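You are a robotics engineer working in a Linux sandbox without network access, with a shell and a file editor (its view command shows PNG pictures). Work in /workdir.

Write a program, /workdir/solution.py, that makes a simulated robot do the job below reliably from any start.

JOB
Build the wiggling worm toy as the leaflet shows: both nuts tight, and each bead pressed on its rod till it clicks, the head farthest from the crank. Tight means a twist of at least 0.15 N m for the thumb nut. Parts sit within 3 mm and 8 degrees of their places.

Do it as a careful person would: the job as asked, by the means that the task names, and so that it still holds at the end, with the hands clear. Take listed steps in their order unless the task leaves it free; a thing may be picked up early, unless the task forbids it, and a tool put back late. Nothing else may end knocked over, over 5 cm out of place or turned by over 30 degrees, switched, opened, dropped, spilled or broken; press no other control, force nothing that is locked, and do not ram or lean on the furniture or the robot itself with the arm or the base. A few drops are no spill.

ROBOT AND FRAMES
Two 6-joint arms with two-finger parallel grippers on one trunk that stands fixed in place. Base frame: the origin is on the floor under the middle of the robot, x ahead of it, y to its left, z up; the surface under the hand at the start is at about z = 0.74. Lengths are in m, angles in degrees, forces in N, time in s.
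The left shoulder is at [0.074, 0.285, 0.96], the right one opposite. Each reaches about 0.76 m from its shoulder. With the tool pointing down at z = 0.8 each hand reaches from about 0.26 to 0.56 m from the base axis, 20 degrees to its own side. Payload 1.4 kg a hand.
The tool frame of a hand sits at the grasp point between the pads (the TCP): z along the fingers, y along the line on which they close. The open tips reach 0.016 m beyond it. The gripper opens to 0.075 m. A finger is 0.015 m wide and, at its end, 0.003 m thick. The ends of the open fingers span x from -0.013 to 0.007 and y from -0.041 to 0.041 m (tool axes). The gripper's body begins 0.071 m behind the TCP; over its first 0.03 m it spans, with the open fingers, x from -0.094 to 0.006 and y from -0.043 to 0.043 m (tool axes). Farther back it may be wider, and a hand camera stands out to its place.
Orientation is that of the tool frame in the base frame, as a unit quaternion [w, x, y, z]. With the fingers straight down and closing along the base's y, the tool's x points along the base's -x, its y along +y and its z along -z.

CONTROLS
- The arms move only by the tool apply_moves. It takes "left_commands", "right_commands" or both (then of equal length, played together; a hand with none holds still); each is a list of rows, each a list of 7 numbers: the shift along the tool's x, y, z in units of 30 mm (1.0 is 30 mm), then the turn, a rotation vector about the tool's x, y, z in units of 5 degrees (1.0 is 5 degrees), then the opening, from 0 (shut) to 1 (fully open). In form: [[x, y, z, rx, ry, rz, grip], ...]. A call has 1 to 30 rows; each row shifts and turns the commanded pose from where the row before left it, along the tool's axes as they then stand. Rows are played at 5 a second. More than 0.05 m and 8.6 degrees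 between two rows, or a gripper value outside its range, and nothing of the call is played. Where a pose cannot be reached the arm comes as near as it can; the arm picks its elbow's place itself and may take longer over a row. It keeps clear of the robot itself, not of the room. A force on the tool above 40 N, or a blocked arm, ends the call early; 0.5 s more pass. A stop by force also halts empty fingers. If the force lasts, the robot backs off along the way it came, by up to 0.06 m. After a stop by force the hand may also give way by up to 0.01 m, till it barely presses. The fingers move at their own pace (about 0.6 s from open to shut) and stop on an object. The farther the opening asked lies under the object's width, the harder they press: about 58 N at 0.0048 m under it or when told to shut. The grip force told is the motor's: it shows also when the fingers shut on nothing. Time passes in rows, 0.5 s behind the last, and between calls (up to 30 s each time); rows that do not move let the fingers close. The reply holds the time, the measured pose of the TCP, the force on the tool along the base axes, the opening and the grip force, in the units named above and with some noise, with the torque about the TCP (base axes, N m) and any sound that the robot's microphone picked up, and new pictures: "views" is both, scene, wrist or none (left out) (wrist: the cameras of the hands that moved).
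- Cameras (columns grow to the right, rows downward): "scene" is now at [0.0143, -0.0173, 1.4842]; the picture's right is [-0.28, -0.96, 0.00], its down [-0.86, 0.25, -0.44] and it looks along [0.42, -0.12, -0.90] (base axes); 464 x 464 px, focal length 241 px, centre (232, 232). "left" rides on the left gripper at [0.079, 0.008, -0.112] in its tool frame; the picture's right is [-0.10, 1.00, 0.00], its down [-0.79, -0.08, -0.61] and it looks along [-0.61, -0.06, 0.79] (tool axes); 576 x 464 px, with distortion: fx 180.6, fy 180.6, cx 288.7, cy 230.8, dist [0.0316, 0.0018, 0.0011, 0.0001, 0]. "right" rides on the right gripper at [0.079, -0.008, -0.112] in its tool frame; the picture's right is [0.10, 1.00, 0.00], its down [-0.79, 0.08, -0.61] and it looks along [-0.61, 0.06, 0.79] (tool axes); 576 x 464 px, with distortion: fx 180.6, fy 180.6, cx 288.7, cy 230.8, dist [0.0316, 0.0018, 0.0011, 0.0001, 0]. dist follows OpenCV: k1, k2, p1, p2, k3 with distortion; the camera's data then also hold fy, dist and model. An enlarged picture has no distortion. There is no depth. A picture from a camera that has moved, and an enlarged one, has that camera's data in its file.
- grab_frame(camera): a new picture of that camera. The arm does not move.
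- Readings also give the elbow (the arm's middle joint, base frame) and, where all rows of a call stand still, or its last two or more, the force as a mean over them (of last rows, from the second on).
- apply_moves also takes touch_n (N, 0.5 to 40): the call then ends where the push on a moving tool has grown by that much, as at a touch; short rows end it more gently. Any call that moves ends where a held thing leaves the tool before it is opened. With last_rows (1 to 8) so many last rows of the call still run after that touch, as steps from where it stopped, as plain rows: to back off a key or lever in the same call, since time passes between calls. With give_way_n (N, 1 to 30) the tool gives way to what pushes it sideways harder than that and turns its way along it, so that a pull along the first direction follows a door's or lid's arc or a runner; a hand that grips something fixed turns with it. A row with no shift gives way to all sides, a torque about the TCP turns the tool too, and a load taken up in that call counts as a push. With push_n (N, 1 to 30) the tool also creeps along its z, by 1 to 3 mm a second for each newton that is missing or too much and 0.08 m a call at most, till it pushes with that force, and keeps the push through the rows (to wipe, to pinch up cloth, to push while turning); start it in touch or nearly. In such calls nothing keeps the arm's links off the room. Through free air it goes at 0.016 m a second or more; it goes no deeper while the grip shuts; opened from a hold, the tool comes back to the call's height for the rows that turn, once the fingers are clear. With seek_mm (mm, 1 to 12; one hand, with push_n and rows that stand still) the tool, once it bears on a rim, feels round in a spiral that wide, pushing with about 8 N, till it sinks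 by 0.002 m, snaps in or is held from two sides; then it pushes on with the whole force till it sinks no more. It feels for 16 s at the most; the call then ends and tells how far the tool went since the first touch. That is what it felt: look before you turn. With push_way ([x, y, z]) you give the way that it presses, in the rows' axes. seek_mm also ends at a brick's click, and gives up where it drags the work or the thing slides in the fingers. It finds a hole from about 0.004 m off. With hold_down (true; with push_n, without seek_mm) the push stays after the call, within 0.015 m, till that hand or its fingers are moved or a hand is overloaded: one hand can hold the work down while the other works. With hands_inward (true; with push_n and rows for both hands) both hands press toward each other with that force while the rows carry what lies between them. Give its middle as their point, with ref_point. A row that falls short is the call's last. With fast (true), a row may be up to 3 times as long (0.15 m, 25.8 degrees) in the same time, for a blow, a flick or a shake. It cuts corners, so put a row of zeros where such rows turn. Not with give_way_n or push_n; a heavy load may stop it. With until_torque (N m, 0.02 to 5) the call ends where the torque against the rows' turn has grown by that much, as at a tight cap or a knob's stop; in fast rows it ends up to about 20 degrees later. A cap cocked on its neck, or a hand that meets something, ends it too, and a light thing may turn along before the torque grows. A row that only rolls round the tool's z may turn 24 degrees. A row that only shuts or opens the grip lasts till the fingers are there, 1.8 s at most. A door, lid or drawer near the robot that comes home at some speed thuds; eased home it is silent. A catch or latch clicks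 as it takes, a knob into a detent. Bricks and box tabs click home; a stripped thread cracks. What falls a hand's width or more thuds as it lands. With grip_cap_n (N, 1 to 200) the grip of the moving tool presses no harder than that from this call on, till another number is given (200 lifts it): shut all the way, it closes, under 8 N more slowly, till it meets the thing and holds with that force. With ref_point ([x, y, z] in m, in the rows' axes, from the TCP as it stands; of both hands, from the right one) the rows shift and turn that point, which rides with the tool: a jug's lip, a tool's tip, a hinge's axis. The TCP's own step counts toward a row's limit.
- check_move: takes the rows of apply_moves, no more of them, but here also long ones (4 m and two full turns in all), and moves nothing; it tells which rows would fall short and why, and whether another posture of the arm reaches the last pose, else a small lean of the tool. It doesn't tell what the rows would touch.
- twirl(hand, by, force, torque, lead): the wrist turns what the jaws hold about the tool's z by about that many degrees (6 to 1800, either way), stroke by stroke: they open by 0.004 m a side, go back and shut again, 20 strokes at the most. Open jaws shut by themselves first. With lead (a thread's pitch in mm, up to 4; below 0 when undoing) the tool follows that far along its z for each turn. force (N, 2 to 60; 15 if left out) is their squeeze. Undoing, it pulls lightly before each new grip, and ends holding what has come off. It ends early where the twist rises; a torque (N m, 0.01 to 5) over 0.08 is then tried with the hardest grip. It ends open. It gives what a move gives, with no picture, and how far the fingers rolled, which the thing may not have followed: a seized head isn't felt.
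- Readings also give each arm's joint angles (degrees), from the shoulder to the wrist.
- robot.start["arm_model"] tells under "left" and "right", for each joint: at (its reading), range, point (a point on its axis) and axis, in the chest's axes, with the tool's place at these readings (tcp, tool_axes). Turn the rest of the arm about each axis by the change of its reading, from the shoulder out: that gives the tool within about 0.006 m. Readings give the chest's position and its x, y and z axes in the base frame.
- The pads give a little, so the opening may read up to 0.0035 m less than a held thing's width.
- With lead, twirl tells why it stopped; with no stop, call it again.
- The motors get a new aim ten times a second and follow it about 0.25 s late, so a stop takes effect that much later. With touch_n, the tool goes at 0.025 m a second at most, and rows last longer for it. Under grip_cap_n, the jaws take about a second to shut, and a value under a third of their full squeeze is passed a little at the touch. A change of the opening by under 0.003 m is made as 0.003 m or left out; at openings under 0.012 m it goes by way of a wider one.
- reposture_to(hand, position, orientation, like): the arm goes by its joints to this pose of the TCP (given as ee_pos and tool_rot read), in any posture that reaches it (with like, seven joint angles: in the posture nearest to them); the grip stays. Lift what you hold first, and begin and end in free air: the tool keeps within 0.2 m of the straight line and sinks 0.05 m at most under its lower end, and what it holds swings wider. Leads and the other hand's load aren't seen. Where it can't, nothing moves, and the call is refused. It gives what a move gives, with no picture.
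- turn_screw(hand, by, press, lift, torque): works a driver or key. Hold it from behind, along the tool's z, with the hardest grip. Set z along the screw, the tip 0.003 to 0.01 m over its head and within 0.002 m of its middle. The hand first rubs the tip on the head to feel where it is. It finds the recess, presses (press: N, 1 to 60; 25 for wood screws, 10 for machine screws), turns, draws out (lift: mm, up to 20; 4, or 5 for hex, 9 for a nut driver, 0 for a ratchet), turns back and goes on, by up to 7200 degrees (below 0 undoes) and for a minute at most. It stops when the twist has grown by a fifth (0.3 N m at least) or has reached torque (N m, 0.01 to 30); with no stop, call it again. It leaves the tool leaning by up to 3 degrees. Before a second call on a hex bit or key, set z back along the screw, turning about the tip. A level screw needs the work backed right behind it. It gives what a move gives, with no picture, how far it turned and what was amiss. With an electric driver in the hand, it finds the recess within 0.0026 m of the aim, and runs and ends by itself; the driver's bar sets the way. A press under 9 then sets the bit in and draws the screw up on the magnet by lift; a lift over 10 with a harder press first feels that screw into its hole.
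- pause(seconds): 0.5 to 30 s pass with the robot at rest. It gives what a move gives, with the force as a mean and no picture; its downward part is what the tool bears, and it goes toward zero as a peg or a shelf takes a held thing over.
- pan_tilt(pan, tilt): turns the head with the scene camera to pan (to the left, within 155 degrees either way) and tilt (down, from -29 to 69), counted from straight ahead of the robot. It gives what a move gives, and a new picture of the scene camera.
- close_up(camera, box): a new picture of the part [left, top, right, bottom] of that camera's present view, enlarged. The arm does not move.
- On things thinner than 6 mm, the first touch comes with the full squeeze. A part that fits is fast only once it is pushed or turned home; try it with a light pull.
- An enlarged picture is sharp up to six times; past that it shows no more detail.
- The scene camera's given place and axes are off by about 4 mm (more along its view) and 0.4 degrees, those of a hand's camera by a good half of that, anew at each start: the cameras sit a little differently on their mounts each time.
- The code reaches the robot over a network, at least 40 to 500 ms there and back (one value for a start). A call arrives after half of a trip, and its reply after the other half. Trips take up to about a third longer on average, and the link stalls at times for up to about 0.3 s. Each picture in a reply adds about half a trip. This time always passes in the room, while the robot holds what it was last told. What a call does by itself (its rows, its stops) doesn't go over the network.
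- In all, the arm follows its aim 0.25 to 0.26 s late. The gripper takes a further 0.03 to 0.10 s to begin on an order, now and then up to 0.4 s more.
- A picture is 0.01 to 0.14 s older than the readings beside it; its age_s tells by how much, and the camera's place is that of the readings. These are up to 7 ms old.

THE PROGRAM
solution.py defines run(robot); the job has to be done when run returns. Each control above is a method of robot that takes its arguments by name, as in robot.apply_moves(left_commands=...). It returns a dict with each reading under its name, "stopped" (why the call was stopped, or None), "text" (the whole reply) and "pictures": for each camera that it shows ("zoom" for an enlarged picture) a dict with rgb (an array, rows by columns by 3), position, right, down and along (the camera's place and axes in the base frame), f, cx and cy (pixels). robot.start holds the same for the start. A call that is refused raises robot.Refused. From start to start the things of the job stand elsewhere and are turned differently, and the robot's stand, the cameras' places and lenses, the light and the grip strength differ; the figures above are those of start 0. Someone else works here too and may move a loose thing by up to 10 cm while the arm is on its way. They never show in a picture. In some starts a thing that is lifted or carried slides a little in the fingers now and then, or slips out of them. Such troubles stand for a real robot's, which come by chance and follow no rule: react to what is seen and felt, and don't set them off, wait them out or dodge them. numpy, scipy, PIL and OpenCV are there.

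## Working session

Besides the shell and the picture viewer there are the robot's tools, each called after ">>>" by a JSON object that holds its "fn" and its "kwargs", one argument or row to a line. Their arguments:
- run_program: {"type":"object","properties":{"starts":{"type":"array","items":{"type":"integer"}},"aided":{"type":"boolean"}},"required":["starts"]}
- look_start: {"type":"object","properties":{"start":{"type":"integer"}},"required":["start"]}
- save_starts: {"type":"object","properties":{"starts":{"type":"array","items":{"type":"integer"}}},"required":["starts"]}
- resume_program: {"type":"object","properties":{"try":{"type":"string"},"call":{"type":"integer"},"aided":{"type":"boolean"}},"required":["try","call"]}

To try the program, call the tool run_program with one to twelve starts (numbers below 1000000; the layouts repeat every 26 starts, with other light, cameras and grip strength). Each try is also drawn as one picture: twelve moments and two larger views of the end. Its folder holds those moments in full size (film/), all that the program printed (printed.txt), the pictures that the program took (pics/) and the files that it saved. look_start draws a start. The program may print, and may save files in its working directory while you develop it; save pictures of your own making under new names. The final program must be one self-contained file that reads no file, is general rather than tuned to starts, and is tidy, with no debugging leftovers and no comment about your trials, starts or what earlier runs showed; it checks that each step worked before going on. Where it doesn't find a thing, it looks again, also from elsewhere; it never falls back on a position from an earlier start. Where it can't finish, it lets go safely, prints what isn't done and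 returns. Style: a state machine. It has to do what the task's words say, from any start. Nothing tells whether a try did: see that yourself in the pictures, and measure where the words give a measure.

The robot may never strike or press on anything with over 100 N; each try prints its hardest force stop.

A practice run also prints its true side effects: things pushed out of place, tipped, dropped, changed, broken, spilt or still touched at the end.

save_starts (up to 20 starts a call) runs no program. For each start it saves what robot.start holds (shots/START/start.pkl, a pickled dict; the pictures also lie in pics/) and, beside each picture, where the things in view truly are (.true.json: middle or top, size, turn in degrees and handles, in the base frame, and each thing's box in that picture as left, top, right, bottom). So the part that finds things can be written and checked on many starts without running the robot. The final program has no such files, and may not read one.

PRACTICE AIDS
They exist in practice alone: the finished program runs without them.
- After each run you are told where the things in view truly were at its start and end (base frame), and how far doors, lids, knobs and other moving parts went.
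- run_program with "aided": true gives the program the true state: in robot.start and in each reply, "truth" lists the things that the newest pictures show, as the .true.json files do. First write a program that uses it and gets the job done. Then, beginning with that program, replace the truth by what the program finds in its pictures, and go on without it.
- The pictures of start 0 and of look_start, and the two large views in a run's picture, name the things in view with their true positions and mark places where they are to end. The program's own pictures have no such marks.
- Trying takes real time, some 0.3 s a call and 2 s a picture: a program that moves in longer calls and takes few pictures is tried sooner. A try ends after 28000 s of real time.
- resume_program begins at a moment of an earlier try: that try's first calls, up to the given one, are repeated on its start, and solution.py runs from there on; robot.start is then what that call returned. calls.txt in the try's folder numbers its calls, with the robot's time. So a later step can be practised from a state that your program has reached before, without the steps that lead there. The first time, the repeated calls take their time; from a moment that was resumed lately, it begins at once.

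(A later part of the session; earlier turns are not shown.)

```bash
cd /workdir; ls; wc -l src/*.py
```

```text
exp
pics
runs
shots
solution.py
src
src_025
src_027
src_028
src_029
src_034
src_037
src_039
src_040
src_041
src_old
start0
tools
v
   421 src/arm.py
    69 src/bead.py
   136 src/dev.py
   380 src/find.py
   155 src/fit.py
     7 src/head.py
   751 src/job.py
   164 src/kin.py
   179 src/kit.py
   226 src/plan.py
   190 src/view.py
  2678 total
```

```bash
cd /workdir; cat src/job.py | head -520
```

```text
# ---------------------------------------------------------------- the job
NAMES = {"card": "grass card", "bar": "guide bar", "nut": "thumb nut {}", "rod": "push rod {}",
         "grey": "grey bead on rod {}", "blue": "blue bead on rod {}", "head": "head on rod {}"}
# The points of a part that have to meet their holes, slots or pins.
KEYS = {"card": [mm(0, 118, 0), mm(0, -118, 0)], "bar": [vec(0, y, -BAR_HALF[2]) for y in STUD_Y],
        "nut": [-NUT_HALF * EZ], "rod": [-ROD_HALF * EZ], **{kind: [-BEAD_FLAT * EZ] for kind in BEADS}}
ZOOM = {"card": 0.12, "bar": 0.12, "nut": 0.06, "rod": 0.12, **{kind: 0.06 for kind in BEADS}}
PROUD = {"card": 0.0, "bar": 0.0, "nut": 0.006, "rod": 0.0, **{kind: 0.001 for kind in BEADS}}  # before it is fastened
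SOCKETS = {"card": HOLDER[1][2] - CARD_START[2], "rod": RACK[1][2]}  # how deep they stand in the holder and the rack
OFFSETS = 0.001 * np.array([0 * EX, 0 * EX, -EX, 0 * EX, EX, EY, -EY])
NOOKS = np.array([mm(x, y, 0) for x in (-140, 75) for y in (-440, -260, -80, 100, 290)] + [mm(200, -330, 0)])
MOST_TRIES, MOST_TROUBLES = 24, 30
BEARING = 9.0  # N with which a hand keeps the toy from turning along with a nut
SWAY = 0.003  # how far a bead may be from its place

State = enum.Enum("State", "SURVEY CALIBRATE CHOOSE SEARCH EXAMINE APPROACH TAKE INSERT SET_DOWN RELEASE "
                           "SCREW TIGHTEN PRESS INSPECT ALIGN FACE STRAIGHTEN RECOVER GIVE_UP DONE")


class Fitting:
    """The way of a held part down into a seat. seat() gives its pose there and how far above that it first touches."""

    def __init__(self, arm, seat, goal):
        self.arm, self.seat, self.kind, self.tilts = arm, seat, arm.held.kind, [3, -6, 9, -12, 6]
        home, self.entry = seat()
        self.spin = Pose(home.R.T @ goal.R)
        self.keys = self.spin.inv() @ np.array(KEYS[self.kind])

    def goal(self):
        return self.seat()[0] @ self.spin

    def above(self, height, shift=0 * EZ, yaw=0.0):
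        """Pose of the hand that holds the part so high above its first touch."""
        return self.goal().turned(turn(EZ, yaw)).shifted((self.entry + height) * EZ + shift) @ self.arm.in_hand.inv()

    def misses(self):
        return self.arm.load @ self.keys - self.goal() @ self.keys

    def depth(self):
        return max(self.entry - self.misses()[:, 2].max() - 0.001, 0)

    def is_in(self, within):
        log("   miss", *self.misses() * 1e3, "entry", self.entry * 1e3)  # DEV
        return self.misses()[:, 2].max() < PROUD[self.kind] + within

    def feel_in(self, offset):
        """Sets the part down lightly, rubs it toward its hole whenever it doesn't sink, and follows it down."""
        arm, points = self.arm, self.arm.in_hand @ self.keys
        lead, yaw = offset + 0.0005 * unit((arm.chain.base - arm.tool.p) * (1, 1, 0)), 0.0
        arm.settle(self.above(0.003, lead), 0.002, points, 1)
        arm.look()
        arm.settle(self.above(0.003, lead), 0.0009, points, 3)
        log("   hover", *self.misses() * 1e3)  # DEV
        arm.move(self.above(-0.004, lead), 0.015, free=False)
        rubs, reached = 2 if self.kind in BEADS else 6, 0.0
        while not self.is_in(0.0012):
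            misses, depth = self.misses(), self.depth()
            height = max(-0.004 - min(4 * depth, depth + 0.014), PROUD[self.kind] - self.entry - 0.003)
            if depth > reached + 0.001:
                lead, offset, yaw, rubs, reached = 0 * EZ, 0 * EZ, 0.0, max(rubs, 4), depth
                arm.move(self.above(height), 0.025, free=False)
                continue
            if rubs == 0:
                break
            lead = np.clip(lead - 0.8 * (misses.mean(0) - offset), -0.004, 0.004) * (1, 1, 0)
            if len(misses) > 1:
                yaw = np.clip(yaw - 0.8 * heading(arm.load @ self.goal().inv()), -1.5, 1.5)
            ways = [lead + 0.002 * R[:, 0] for R in ROUND[::4]] + [lead]
            arm.follow([arm.angles(self.above(height, way, yaw)) for way in ways], free=False)
            rubs -= 1
            if rubs % 2:
                arm.look()
        return self.is_in(0.005)

    def lay(self):
        """Sets the part down on level ground. Tells whether it has got there."""
        self.arm.settle(self.above(0.004), 0.0015, tries=2)
        self.arm.look()
        self.arm.move(self.above(-0.002), 0.015, free=False)
        log("   down", *self.misses() * 1e3)  # DEV
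        return self.misses()[:, 2].mean() < 0.005

    def withdraw(self):
        """Draws the part straight up. A rod that was wedged is held aslant, and is tried at another slant next."""
        arm, depth = self.arm, self.depth()
        arm.move(arm.tool.shifted((depth + STAND_OFF[self.kind]) * EZ), 0.04)
        if self.kind == "rod" and 0.002 < depth < 0.018 and self.tilts:
            arm.in_hand = arm.in_hand.turned(turn(EY, self.tilts.pop(0)), arm.in_hand @ self.keys[0])


class Job:
    """The state machine. Each state has a method of its name, which gives the next state."""

    def __init__(self, robot):
        self.arms = [Arm(robot, side) for side in ("left", "right")]
        self.head, self.bench = Head(robot, self.arms), None
        self.todo, self.tries, self.flaws = list(STEPS), collections.Counter(), []
        self.arm, self.part, self.plan, self.stroke = self.arms[0], None, None, None
        self.gaze, self.leaning, self.sways = 0.0, [], collections.defaultdict(float)
        self.troubles = (Slipped, Hindered, robot.Refused, np.linalg.LinAlgError)

    def run(self, state=State.SURVEY):
        while state is not State.DONE:
            state = dev_hook(self, state)  # DEV
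            try:
                state = getattr(self, state.name.lower())()
            except self.troubles as trouble:
                print(f"{state.name.lower()}: {trouble}")
                log("TROUBLE", repr(trouble))  # DEV
                state = State.DONE if state is State.GIVE_UP else State.RECOVER

    # ---- helpers
    def room(self, *without, margin=0.0):
        return self.bench.room(self.arm.held, *without, margin=margin) if self.bench else Room()

    def try_again(self, what, most):
        self.tries[what] += 1
        return self.tries[what] <= most

    def step_done(self):
        self.todo.pop(0)
        self.bench.leeway = 0.0
        return State.CHOOSE

    def park(self, *arms):
        for arm in arms:
            if arm.tool.gap(arm.rest)[0] > 0.03:
                arm.travel(self.room(), arm.rest)

    def use(self, arm):
        self.park(*(other for other in self.arms if other is not arm))
        self.arm = arm

    def view_from(self, point, tools, costs):
        """Brings an open hand to the best of some poses to see a point from. Tells whether it can get to one."""
        costs = costs + 8 * self.bench.hidden_share(point, tools @ self.arm.mount.p)
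        for _ in range(3):
            arm, tool = best_pose(self.arms, self.room(margin=0.007), tools, costs, 0.056, 0.02)
            if arm is None:
                break
            self.use(arm)
            if arm.route(self.room(), tool) is not None:
                arm.travel(self.room(), tool, 0.056)
                return True
            costs = np.where(np.linalg.norm(tools.R - tool.R, axis=(1, 2)) < 0.6, np.inf, costs)
        return False

    def view_place(self, kind, place):
        point = self.bench.home(kind, place)[0].p * (1, 1, 0) + (MAT_Z + 0.14) * EZ
        return self.view_from(point, *all_round(point + mm(-30, 0, 40), 25))

    def toy_view(self):
        view = self.head.zoom(self.bench.toy @ mm(0, 0, 70), 0.35)
        self.head.follow_mat(view)
        return view

    def watch_toy(self):
        """Views from the working hand and from the head, by which the hand and the toy are followed."""
        views = [self.toy_view(), self.arm.look()][::-1]
        if self.arm.held:
            self.arm.held.pose = self.arm.load
        if not self.bench.track_toy(views):
            raise Hindered("the toy isn't seen where it was")
        return views

    def measure_load(self, views):
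        """Measures how the held part sits in the fingers. Tells whether the views show it well enough."""
        arm, part = self.arm, self.arm.held
        long = part.kind in ("card", "bar")
        views = views + [arm.zoom(arm.tool @ PAD if long else arm.load.p, ZOOM[part.kind])]
        part.pose = arm.load
        tilt = (1, 3, 1) if long else (1, 1, 0) if part.kind == "rod" else (1, 3, 4)
        in_pads = dict(axes=hanging(arm.tool.R[:, 1]), pivot=arm.tool @ PAD if long else None)
        fit = self.bench.fit(views, part.kind, arm.load, FINE, mm(1.3, 0.7, 1.2), tilt, **in_pads)
        guesses = [arm.load]
        if fit.share < 0.7:
            guesses += self.bench.seek(views, part.kind, arm.load, mm(11, 1, 20 if long else 14), (0, 15, 0), **in_pads)
        slid = max((self.bench.fit(views, part.kind, guess, reaches, mm(6, 1, 6), (1, 8, 2), **in_pads)
                    for guess, reaches in zip(guesses, (WIDE, FINE, FINE))), key=lambda f: f.share)
        log("   in hand", fit.x[:3] * 1e3, np.degrees(fit.x[3:6]) if len(fit.x) > 4 else "", (arm.load.inv() @ slid.pose).p * 1e3, fit.share, fit.count, slid.share)  # DEV
        fit = slid if slid.share > max(fit.share + 0.08, 0.5) and slid.count > fit.count + 7 else fit
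        dbg("hand_" + part.kind, views, fit, pose=fit.pose, tool=arm.tool, toy=self.bench.toy, before=arm.load)  # DEV
        if fit.share < (0.5 if long else 0.35):
            return False
        part.pose, arm.in_hand = fit.pose, arm.tool.inv() @ fit.pose
        return True

    def let_go(self):
        """Opens the fingers a little and lifts them off the part."""
        arm = self.arm
        if arm.held:
            arm.held.pose, arm.held = arm.load, None
        arm.grip(min(arm.width + 0.008, JAWS))
        arm.move(backed(arm.tool, LIFT), 0.05)

    def still_lies(self, views):
        """Whether the chosen part lies where it was seen. If it is gone, it is looked for round about.
        Where the hand can't see it from above, it gets one try by feel before that."""
        bench, part, before = self.bench, self.part, self.part.pose
        if not bench.confirm(views, part):
            views = [views[0], self.head.zoom(before.p, 0.34)]
            if not bench.confirm(views[1:], part):
                hidden = not any(bench.shows(view, part) for view in views)
                if hidden and not part.bad_grips:
                    return True
                bench.parts.remove(part)
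                bench.update(views[:1], [part.kind], before.p, 0.13)
                bench.empty_spots += [before.p] * (part.kind in ROUND_KINDS and not hidden)
                return False
        return before.gap(part.pose)[0] < 0.008 and angle(before.R[:, 2], part.pose.R[:, 2]) < 8

    def sits(self, part):
        """Looks at a fitted part, and tells whether it is at its place."""
        bench, views = self.bench, self.watch_toy()
        if part.kind not in ("card", "bar"):
            views.append(self.arm.zoom(part.pose.p + 0.02 * (part.kind == "rod") * EZ, ZOOM[part.kind]))
        return bench.confirm(views, part) and bench.is_home(part, PROUD[part.kind])

    def arrived(self, kind, place):
        """Looks whether a part has got to its place, and notes it there if so."""
        bench = self.bench
        part = Part(kind, bench.home(kind, place)[0].shifted(PROUD[kind] * EZ), place)
        if not self.sits(part):
            return False
        if kind == "bar":
            part.pose = bench.home(kind, place)[0]
        bench.parts.append(part)
        self.part = part
        return True

    # ---- finding the work
    def survey(self):
        """Finds the toy's frame, the mat's grid and the parts from the head."""
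        head = self.head
        self.park(*self.arms)
        for pan, tilt in ((0, 57), (-15, 62), (15, 62), (0, 45), (-35, 50), (35, 50)):
            head.turn(pan, tilt)
            along = head.pose.R[:, 2]
            whole = head.zoom(head.pose.p + along * (MAT_Z - head.pose.p[2]) / along[2], 0.9)
            toy = rough_toy(whole)
            if toy is None:
                continue
            views = [head.zoom(toy @ vec(x, y, 0), 0.36) for x in (-0.11, 0.1) for y in (-0.3, -0.06, 0.18)]
            mat = head.locate(views, find_mat(views, toy.p))
            toy = mat and rough_toy(head.place(whole))
            fit = toy and Bench(toy).fit(views, "frame", toy, np.r_[mm(10, 8), ROUGH], mm(10, 10, 0), (0, 0, 3))
            if fit and fit.share > 0.3:
                break
        else:
            raise Hindered("the toy's frame is nowhere to be seen")
        self.bench = Bench(fit.pose)
        for arm in self.arms:
            arm.mat = mat
        self.bench.update(views, NAMES)
        for part in self.bench.parts:
            part.maybe_tipped &= bool(self.bench.floor_under(part.pose.p, 0.003) < MAT_Z)
        log("site", fit.pose.p * 1e3, heading(fit.pose), fit.share, self.bench.missing())  # DEV
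        dbg("survey", views, toy=fit.pose, pts=[p.pose.p for p in self.bench.parts])  # DEV
        return State.CALIBRATE

    def calibrate(self):
        """Lets each hand see the mat from a few poses, to learn how its readings are off."""
        for arm in self.arms:
            sign = arm.chain.sign
            for farthest, y, z, yaw, pitch in ((-75, -170, 200, 0, 15), (-75, -30, 150, 20, 35), (60, -70, 150, 80, 25),
                                               (-75, -100, 150, 60, 25), (-75, -60, 190, 40, 10), (-30, -120, 170, 25, 25)):
                if not arm.is_calibrated:
                    tools = self.bench.site @ stacked(Pose(tool_axes(sign * yaw, pitch), mm(x, sign * y, z))
                                                      for x in range(farthest, -76, -15))
                    self.use(arm)
                    arm.travel(self.room(), tools[np.argmin(np.maximum(arm.strain(tools), 1.0))])
                    if arm.fingers_seen < 0.6:
                        arm.find_fingers()
                    arm.look()
            if not arm.is_calibrated:
                raise Hindered(f"the {arm.side} hand doesn't see the mat or its fingers")
        return State.SEARCH if self.bench.missing() else State.CHOOSE

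    def choose(self):
        """Picks the next step, the part for it and the grip."""
        if not self.todo:
            return State.INSPECT
        arms, bench, (kind, place) = self.arms, self.bench, self.todo[0]
        if not self.try_again((kind, place), MOST_TRIES):
            return State.GIVE_UP
        if self.part and self.part not in bench.parts and self.part.kind in bench.missing():
            return State.SEARCH
        self.part, loose = bench.fitted(kind, place), bench.loose(kind)
        if self.part:
            return State.SCREW if kind == "nut" else State.PRESS if kind in BEADS else self.step_done()
        plans = {part: best_plan(arms, bench, part, place) for part in loose if bench.is_ready(part)}
        if kind in ROUND_KINDS and not any(plans.values()):
            plans = {part: best_rest(arms, bench, part, place) for part in loose if not part.maybe_tipped}
        if any(plans.values()):
            self.part, self.plan = min((pair for pair in plans.items() if pair[1]), key=lambda pair: pair[1].cost)
            return State.APPROACH
        self.part = next((part for part in loose if part.maybe_tipped), None)
        return State.EXAMINE if self.part else State.SEARCH

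    def search(self):
        """Looks for missing parts: at the next step's place, from the head, then with the hands, first where
        one was last seen. If none is missing but none can be taken, it looks for the loose ones anew and
        lets the hands come closer to things."""
        bench, (kind, place) = self.bench, self.todo[0]
        if not self.try_again(("search", kind, place), 6):
            return State.GIVE_UP
        near, self.part = self.part.pose.p if self.part else bench.site @ NOOKS[1], None
        if not bench.missing():
            bench.parts = [part for part in bench.parts if part.place is not None or part.kind not in ROUND_KINDS + (kind,)]
            bench.leeway += 0.0007
        elif kind in bench.missing() and self.tries["insert", kind, place] and not bench.fitted(kind, place):
            if self.view_place(kind, place) and self.arrived(kind, place):
                return State.CHOOSE
        self.park(*self.arms)
        bench.track_toy([self.toy_view()])
        views = [self.head.zoom(bench.site @ vec(x, y, 0), 0.34) for x in (-0.11, 0.12) for y in (-0.42, -0.2, 0.02, 0.24)]
        bench.update(views, bench.missing())
        dbg("search", views, toy=bench.toy, pts=[p.pose.p for p in bench.parts])  # DEV
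        spots = [vec(*near[:2], MAT_Z), *bench.site @ NOOKS]
        while spots and bench.missing():
            near = spots.pop(int(np.argmin([norm(spot - near) for spot in spots])))
            if self.view_from(near, *all_round(near + 0.16 * EZ, 10)):
                view = self.arm.look()
                bench.update([view], bench.missing())
                dbg("sweep", view, toy=bench.toy, pts=[p.pose.p for p in bench.parts])  # DEV
        if bench.missing():
            bench.empty_spots.clear()
        log("   missing", bench.missing())  # DEV
        return State.CHOOSE

    def examine(self):
        """Looks at a bead from several sides till its hole shows, or its low middle tells that it stands on its flat."""
        bench, bead = self.bench, self.part
        tools, costs = all_round(bead.pose.p + 0.01 * EZ, 36, mm(-22, 0, 44))
        eyes = tools @ self.arm.mount.p - bead.pose.p
        eyes /= np.linalg.norm(eyes, axis=1, keepdims=True)
        expected = [-bead.pose.R[:, 2]] * 200 if bead.pose.R[2, 2] < 0.7 else []
        unseen, close, spots, pose, height = np.vstack([spread_ways(450)[160:]] + expected), [], [], None, BEAD_FLAT
        for _ in range(4):
            news = np.sum(eyes @ unseen.T > 0.35, 1)
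            if not self.view_from(bead.pose.p, tools, np.where(news > 5, 0.3 * costs - 5 * news / (news.max() + 1), np.inf)):
                break
            views = [self.arm.look(), self.arm.zoom(bead.pose.p, ZOOM[bead.kind])]
            fit = bench.fit(views[1:], bead.kind, bead.pose, WIDE, 0.004)
            if fit.share < 0.42 and not self.still_lies(views):
                return State.CHOOSE
            dbg("examine", views[1], fit, pose=fit.pose, toy=bench.toy)  # DEV
            pose, unseen = pose_by_hole(views[1], fit.pose.p), unseen[~shown(views[1], bead.pose.p, unseen, 0.35)]
            spots.append(darkest_spot(views[1], fit.pose.p))
            if views[0].located:
                close.append(views[1])
            if len(close) > 1:
                fit = bench.fit(close, bead.kind, fit.pose, WIDE, 0.004)
                bead.pose, height = fit.pose if fit.share > 0.55 else bead.pose, fit.pose.p[2] - bench.floor_under(fit.pose.p)
            if pose or height < BEAD_FLAT:
                break
        if pose is None and height > BEAD_FLAT + 0.0003 and bench.is_level(bead.pose.p):
            pose = Pose(swing(-EZ, max(spots + [(0.18, unseen.sum(0) - EZ)], key=lambda spot: spot[0])[1]))
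        bead.pose, bead.maybe_tipped = Pose(pose and pose.R, bead.pose.p), False
        log("   tilt", angle(bead.pose.R[:, 2], EZ), "unseen", len(unseen), "height", height * 1e3, truth_near(bead.pose.p))  # DEV
        return State.CHOOSE

    # ---- fitting a part
    def gape(self):
        """The opening that just clears the chosen part. The card may stand aslant between the fingers."""
        ends = self.plan.tool.inv() @ self.part.pose @ np.outer([HOLDER[1][2], CARD_HEIGHT], EZ)
        return self.plan.width + 2 * np.abs(ends[:, 1]).max() * (self.part.kind == "card")

    def approach(self):
        """Brings the open hand over the part and checks that it still lies there, with nothing new beside it."""
        plan, part, bench = self.plan, self.part, self.bench
        self.use(plan.arm)
        log("   plan", plan.arm.side, plan.cost, "at", bench.toy.inv() @ part.pose.p * 1e3, plan.arm.angles(plan.tool).round(), "pitch", np.degrees(np.arcsin(-plan.tool.R[2, :2])), "" if plan.is_home else (bench.site.inv() @ plan.goal.p * 1e3, round(angle(plan.goal.R[:, 2], EZ))))  # DEV
        above, wide = backed(plan.tool, LIFT), min(self.gape() + 0.026, JAWS)
        roomy = self.arm.clearance(self.room(), stacked([above]), wide)[0] > 0.005
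        self.arm.travel(self.room(), above, wide if roomy else self.gape() + 0.012)
        views, before, known = [self.arm.look(), self.arm.zoom(plan.tool @ PAD, ZOOM[part.kind])], part.pose, len(bench.parts)
        if not self.still_lies(views):
            return State.CHOOSE
        tipped = part.kind in BEADS and pose_by_hole(views[1], part.pose.p)
        bench.update(views[:1], ROUND_KINDS, plan.tool.p, 0.07)
        if len(bench.parts) > known or (tipped and angle(tipped.R[:, 2], before.R[:, 2]) > 8):
            part.pose = tipped or part.pose
            return State.CHOOSE
        moved = Pose(None, part.pose.p - before.p) if part.kind == "card" else part.pose @ before.inv()
        self.plan = plan._replace(tool=moved @ plan.tool)
        return State.TAKE

    def take(self):
        """Grips the part and lifts it."""
        arm, plan, part, is_card = self.arm, self.plan, self.part, self.part.kind == "card"
        arm.opening = self.gape() + 0.012
        arm.settle(backed(plan.tool, 0.02), 0.002, tries=2)
        arm.move(backed(plan.tool, 0.004), 0.04)
        view = arm.look()
        if part.kind in ("card", "bar") and not self.still_lies([view]):
            arm.move(backed(plan.tool, LIFT))
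            return State.CHOOSE
        if arm.settle(plan.tool, 0.001, tries=3) > (0.006 if is_card else 0.003):
            arm.move(backed(plan.tool, LIFT))
            raise Hindered("something is in the fingers' way")
        arm.grip(0)
        for rise in mm(4, 2, 2, 0):
            if is_card and arm.width > 1.1 * plan.width:
                log("   binds", arm.width * 1e3, (arm.tool.p - plan.tool.p) * 1e3)  # DEV
                arm.send([arm.aim.shifted(rise * EZ)] * 10)  # helps a card that binds to ride up
        log("   gripped", arm.width * 1e3, (arm.tool.p - plan.tool.p) * 1e3, arm.reply[arm.side + "_gripper_force"])  # DEV
        if not 0.9 * plan.width - 0.0017 < arm.width < 1.1 * plan.width + 0.0003:
            raise Hindered("the fingers don't hold the part as they should")
        in_hand = arm.tool.inv() @ plan.tool @ plan.in_hand
        arm.held, arm.in_hand = part, Pose(plan.in_hand.R, in_hand.p * (1, 0, 1))
        top = backed(arm.tool if is_card else plan.tool, LIFT)
        arm.move(top, 0.025 if is_card else 0.04, free=not is_card)
        for pull in (2, 3, 4, 6, 8, 10):
            if is_card and top.p[2] - arm.tool.p[2] > 0.6 * LIFT:
                arm.push([arm.tool] * 4, -pull)  # a straight pull frees a card that is wedged
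                log("   pull", pull, (arm.tool.p - plan.tool.p) * 1e3, arm.force)  # DEV
                arm.move(top, 0.025, free=False)
        self.measure_load([arm.look()] + [self.toy_view() for _ in range(is_card)])
        return State.INSERT if plan.is_home else State.SET_DOWN

    def insert(self):
        """Carries the part to its place and feels it in."""
        arm, bench, (kind, place) = self.arm, self.bench, self.todo[0]
        self.tries["insert", kind, place] += 1
        as_held = Grips(stacked([arm.tool]), stacked([arm.in_hand]), self.plan.width, vec(0))
        plan = best_way_home(arm, self.room(), bench, self.part, place, as_held) or self.plan
        fitting = Fitting(arm, lambda: bench.home(kind, place, last_bit(kind, arm.in_hand)), plan.goal)
        rod = bench.fitted("rod", place) if kind in BEADS else None
        afar = [self.head.zoom(rod.pose.p, 0.2)] if rod else []
        arm.travel(self.room(), fitting.above(STAND_OFF[kind]))
        arm.sounds = ""
        for offset in OFFSETS:
            views = self.watch_toy()
            self.measure_load(views)
            if rod:
                bench.confirm((afar or views[1:]) + [views[0], arm.zoom(rod.pose @ (0.03 * EZ), 0.09)], rod)
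            afar = []
            if fitting.feel_in(offset) and self.measure_load(self.watch_toy()):
                if fitting.is_in(0.003) and np.abs(fitting.misses()[:, :2]).max() < (0.008 if rod else 0.005):
                    return State.RELEASE
            fitting.withdraw()
        raise Hindered("the part doesn't go in")

    def release(self):
        """Lets go of the part and sees whether it sits at its place."""
        self.let_go()
        self.bench.parts.remove(self.part)
        if not self.arrived(*self.todo[0]):
            raise Hindered("the part isn't seen at its place")
        return self.step_done() if self.part.kind in BEADS and self.arm.heard_snap else State.CHOOSE

    def set_down(self):
        """Lays the part where the plan has it. The card and a rod go back into what they stood in."""
        arm, part, there = self.arm, self.part, self.plan.goal
        fitting = Fitting(arm, lambda: (there, SOCKETS.get(part.kind, 0.0)), there)
        arm.travel(self.room(), backed(there @ arm.in_hand.inv(), LIFT))
        for offset in 2 * OFFSETS[1:]:
            self.measure_load([arm.look()])
            if fitting.feel_in(offset) if part.kind in SOCKETS else fitting.lay():
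                self.let_go()
                part.maybe_tipped, part.bad_grips = part.kind in BEADS, part.bad_grips[-2:]
                part.pose.p[2], self.tries["set down"] = there.p[2], 0
                return State.CHOOSE
            fitting.withdraw()
        raise Hindered("the part can't be set down")

    # ---- fastening it
    def reach_round(self, part, point, width, span):
        """Brings open fingers round a fitted part, at the upper end of a stroke that turns it."""
        self.stroke = best_stroke(self.arms, self.room(part), point, width, span)
        if self.stroke is None:
            raise Hindered("no hand can turn the part")
        log("   stroke", self.stroke.arm.side, self.stroke[1:])  # DEV
        self.use(self.stroke.arm)
        self.arm.travel(self.room(), backed(self.stroke.pose(point, self.stroke.high), LIFT), width)

    def slack(self):
        """How far the nut stands above the bar."""
        return self.part.pose.p[2] - self.bench.home("nut", self.part.place)[0].p[2]

    def nut_grip(self):
        return self.bench.home("nut", self.part.place)[0].p + (max(self.slack(), 0) + 0.005) * EZ

    def grip_nut(self, force):
        self.arm.grip(0, force)
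        if abs(self.arm.width - THICKNESS["nut"]) > 0.0035:
            raise Hindered("the fingers don't hold the nut")

    def screw(self):
        """Runs a nut down its stud with a light grip. Each stroke leads the toy back toward where it stood."""
        bench, nut, width = self.bench, self.part, THICKNESS["nut"] + 0.011
        self.reach_round(nut, self.nut_grip(), width, 120)
        arm, stroke = self.arm, self.stroke
        self.sits(nut)
        arm.move(stroke.pose(self.nut_grip(), stroke.high), 0.04)
        fresh = abs(self.slack() - PROUD["nut"]) < 0.001
        left = 360 * PROUD["nut"] / LEAD - 45 if fresh else 360 * (self.slack() - 0.0007) / LEAD
        for k in range(80):
            end = max(stroke.low, stroke.high - left)
            if stroke.high - end < 20 or self.tries["tighten", nut]:
                return State.TIGHTEN
            self.grip_nut(6)
            back = np.clip(0.2 * (bench.site @ bench.toy.inv() @ nut.pose.p - nut.pose.p), -0.002, 0.002)
            free = stroke.sweep(self.nut_grip(), stroke.high, end, back, until_torque=0.15)
            arm.grip(width)
            nut.pose = nut.pose.shifted((end - stroke.high) / 360 * LEAD * EZ)
            if k % 3 == 0 or left < 400 or not free:
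                self.sits(nut)
            left = np.clip(left - (stroke.high - end), *(360 * (self.slack() + vec(-0.001, 0.0007)) / LEAD))
            log("   stroke left", left, "slack", self.slack() * 1e3, free)  # DEV
            stroke.swing_back(self.nut_grip(), end)
            left = left if free or self.slack() > 0.001 else 0
        raise Hindered("the nut doesn't run down")

    def tighten(self):
        """Turns the nut on with a hard grip, bearing down on it, till the twist is well over what is asked."""
        arm, bench, stroke, twists = self.arm, self.bench, self.stroke, [0.0, 0.0]
```

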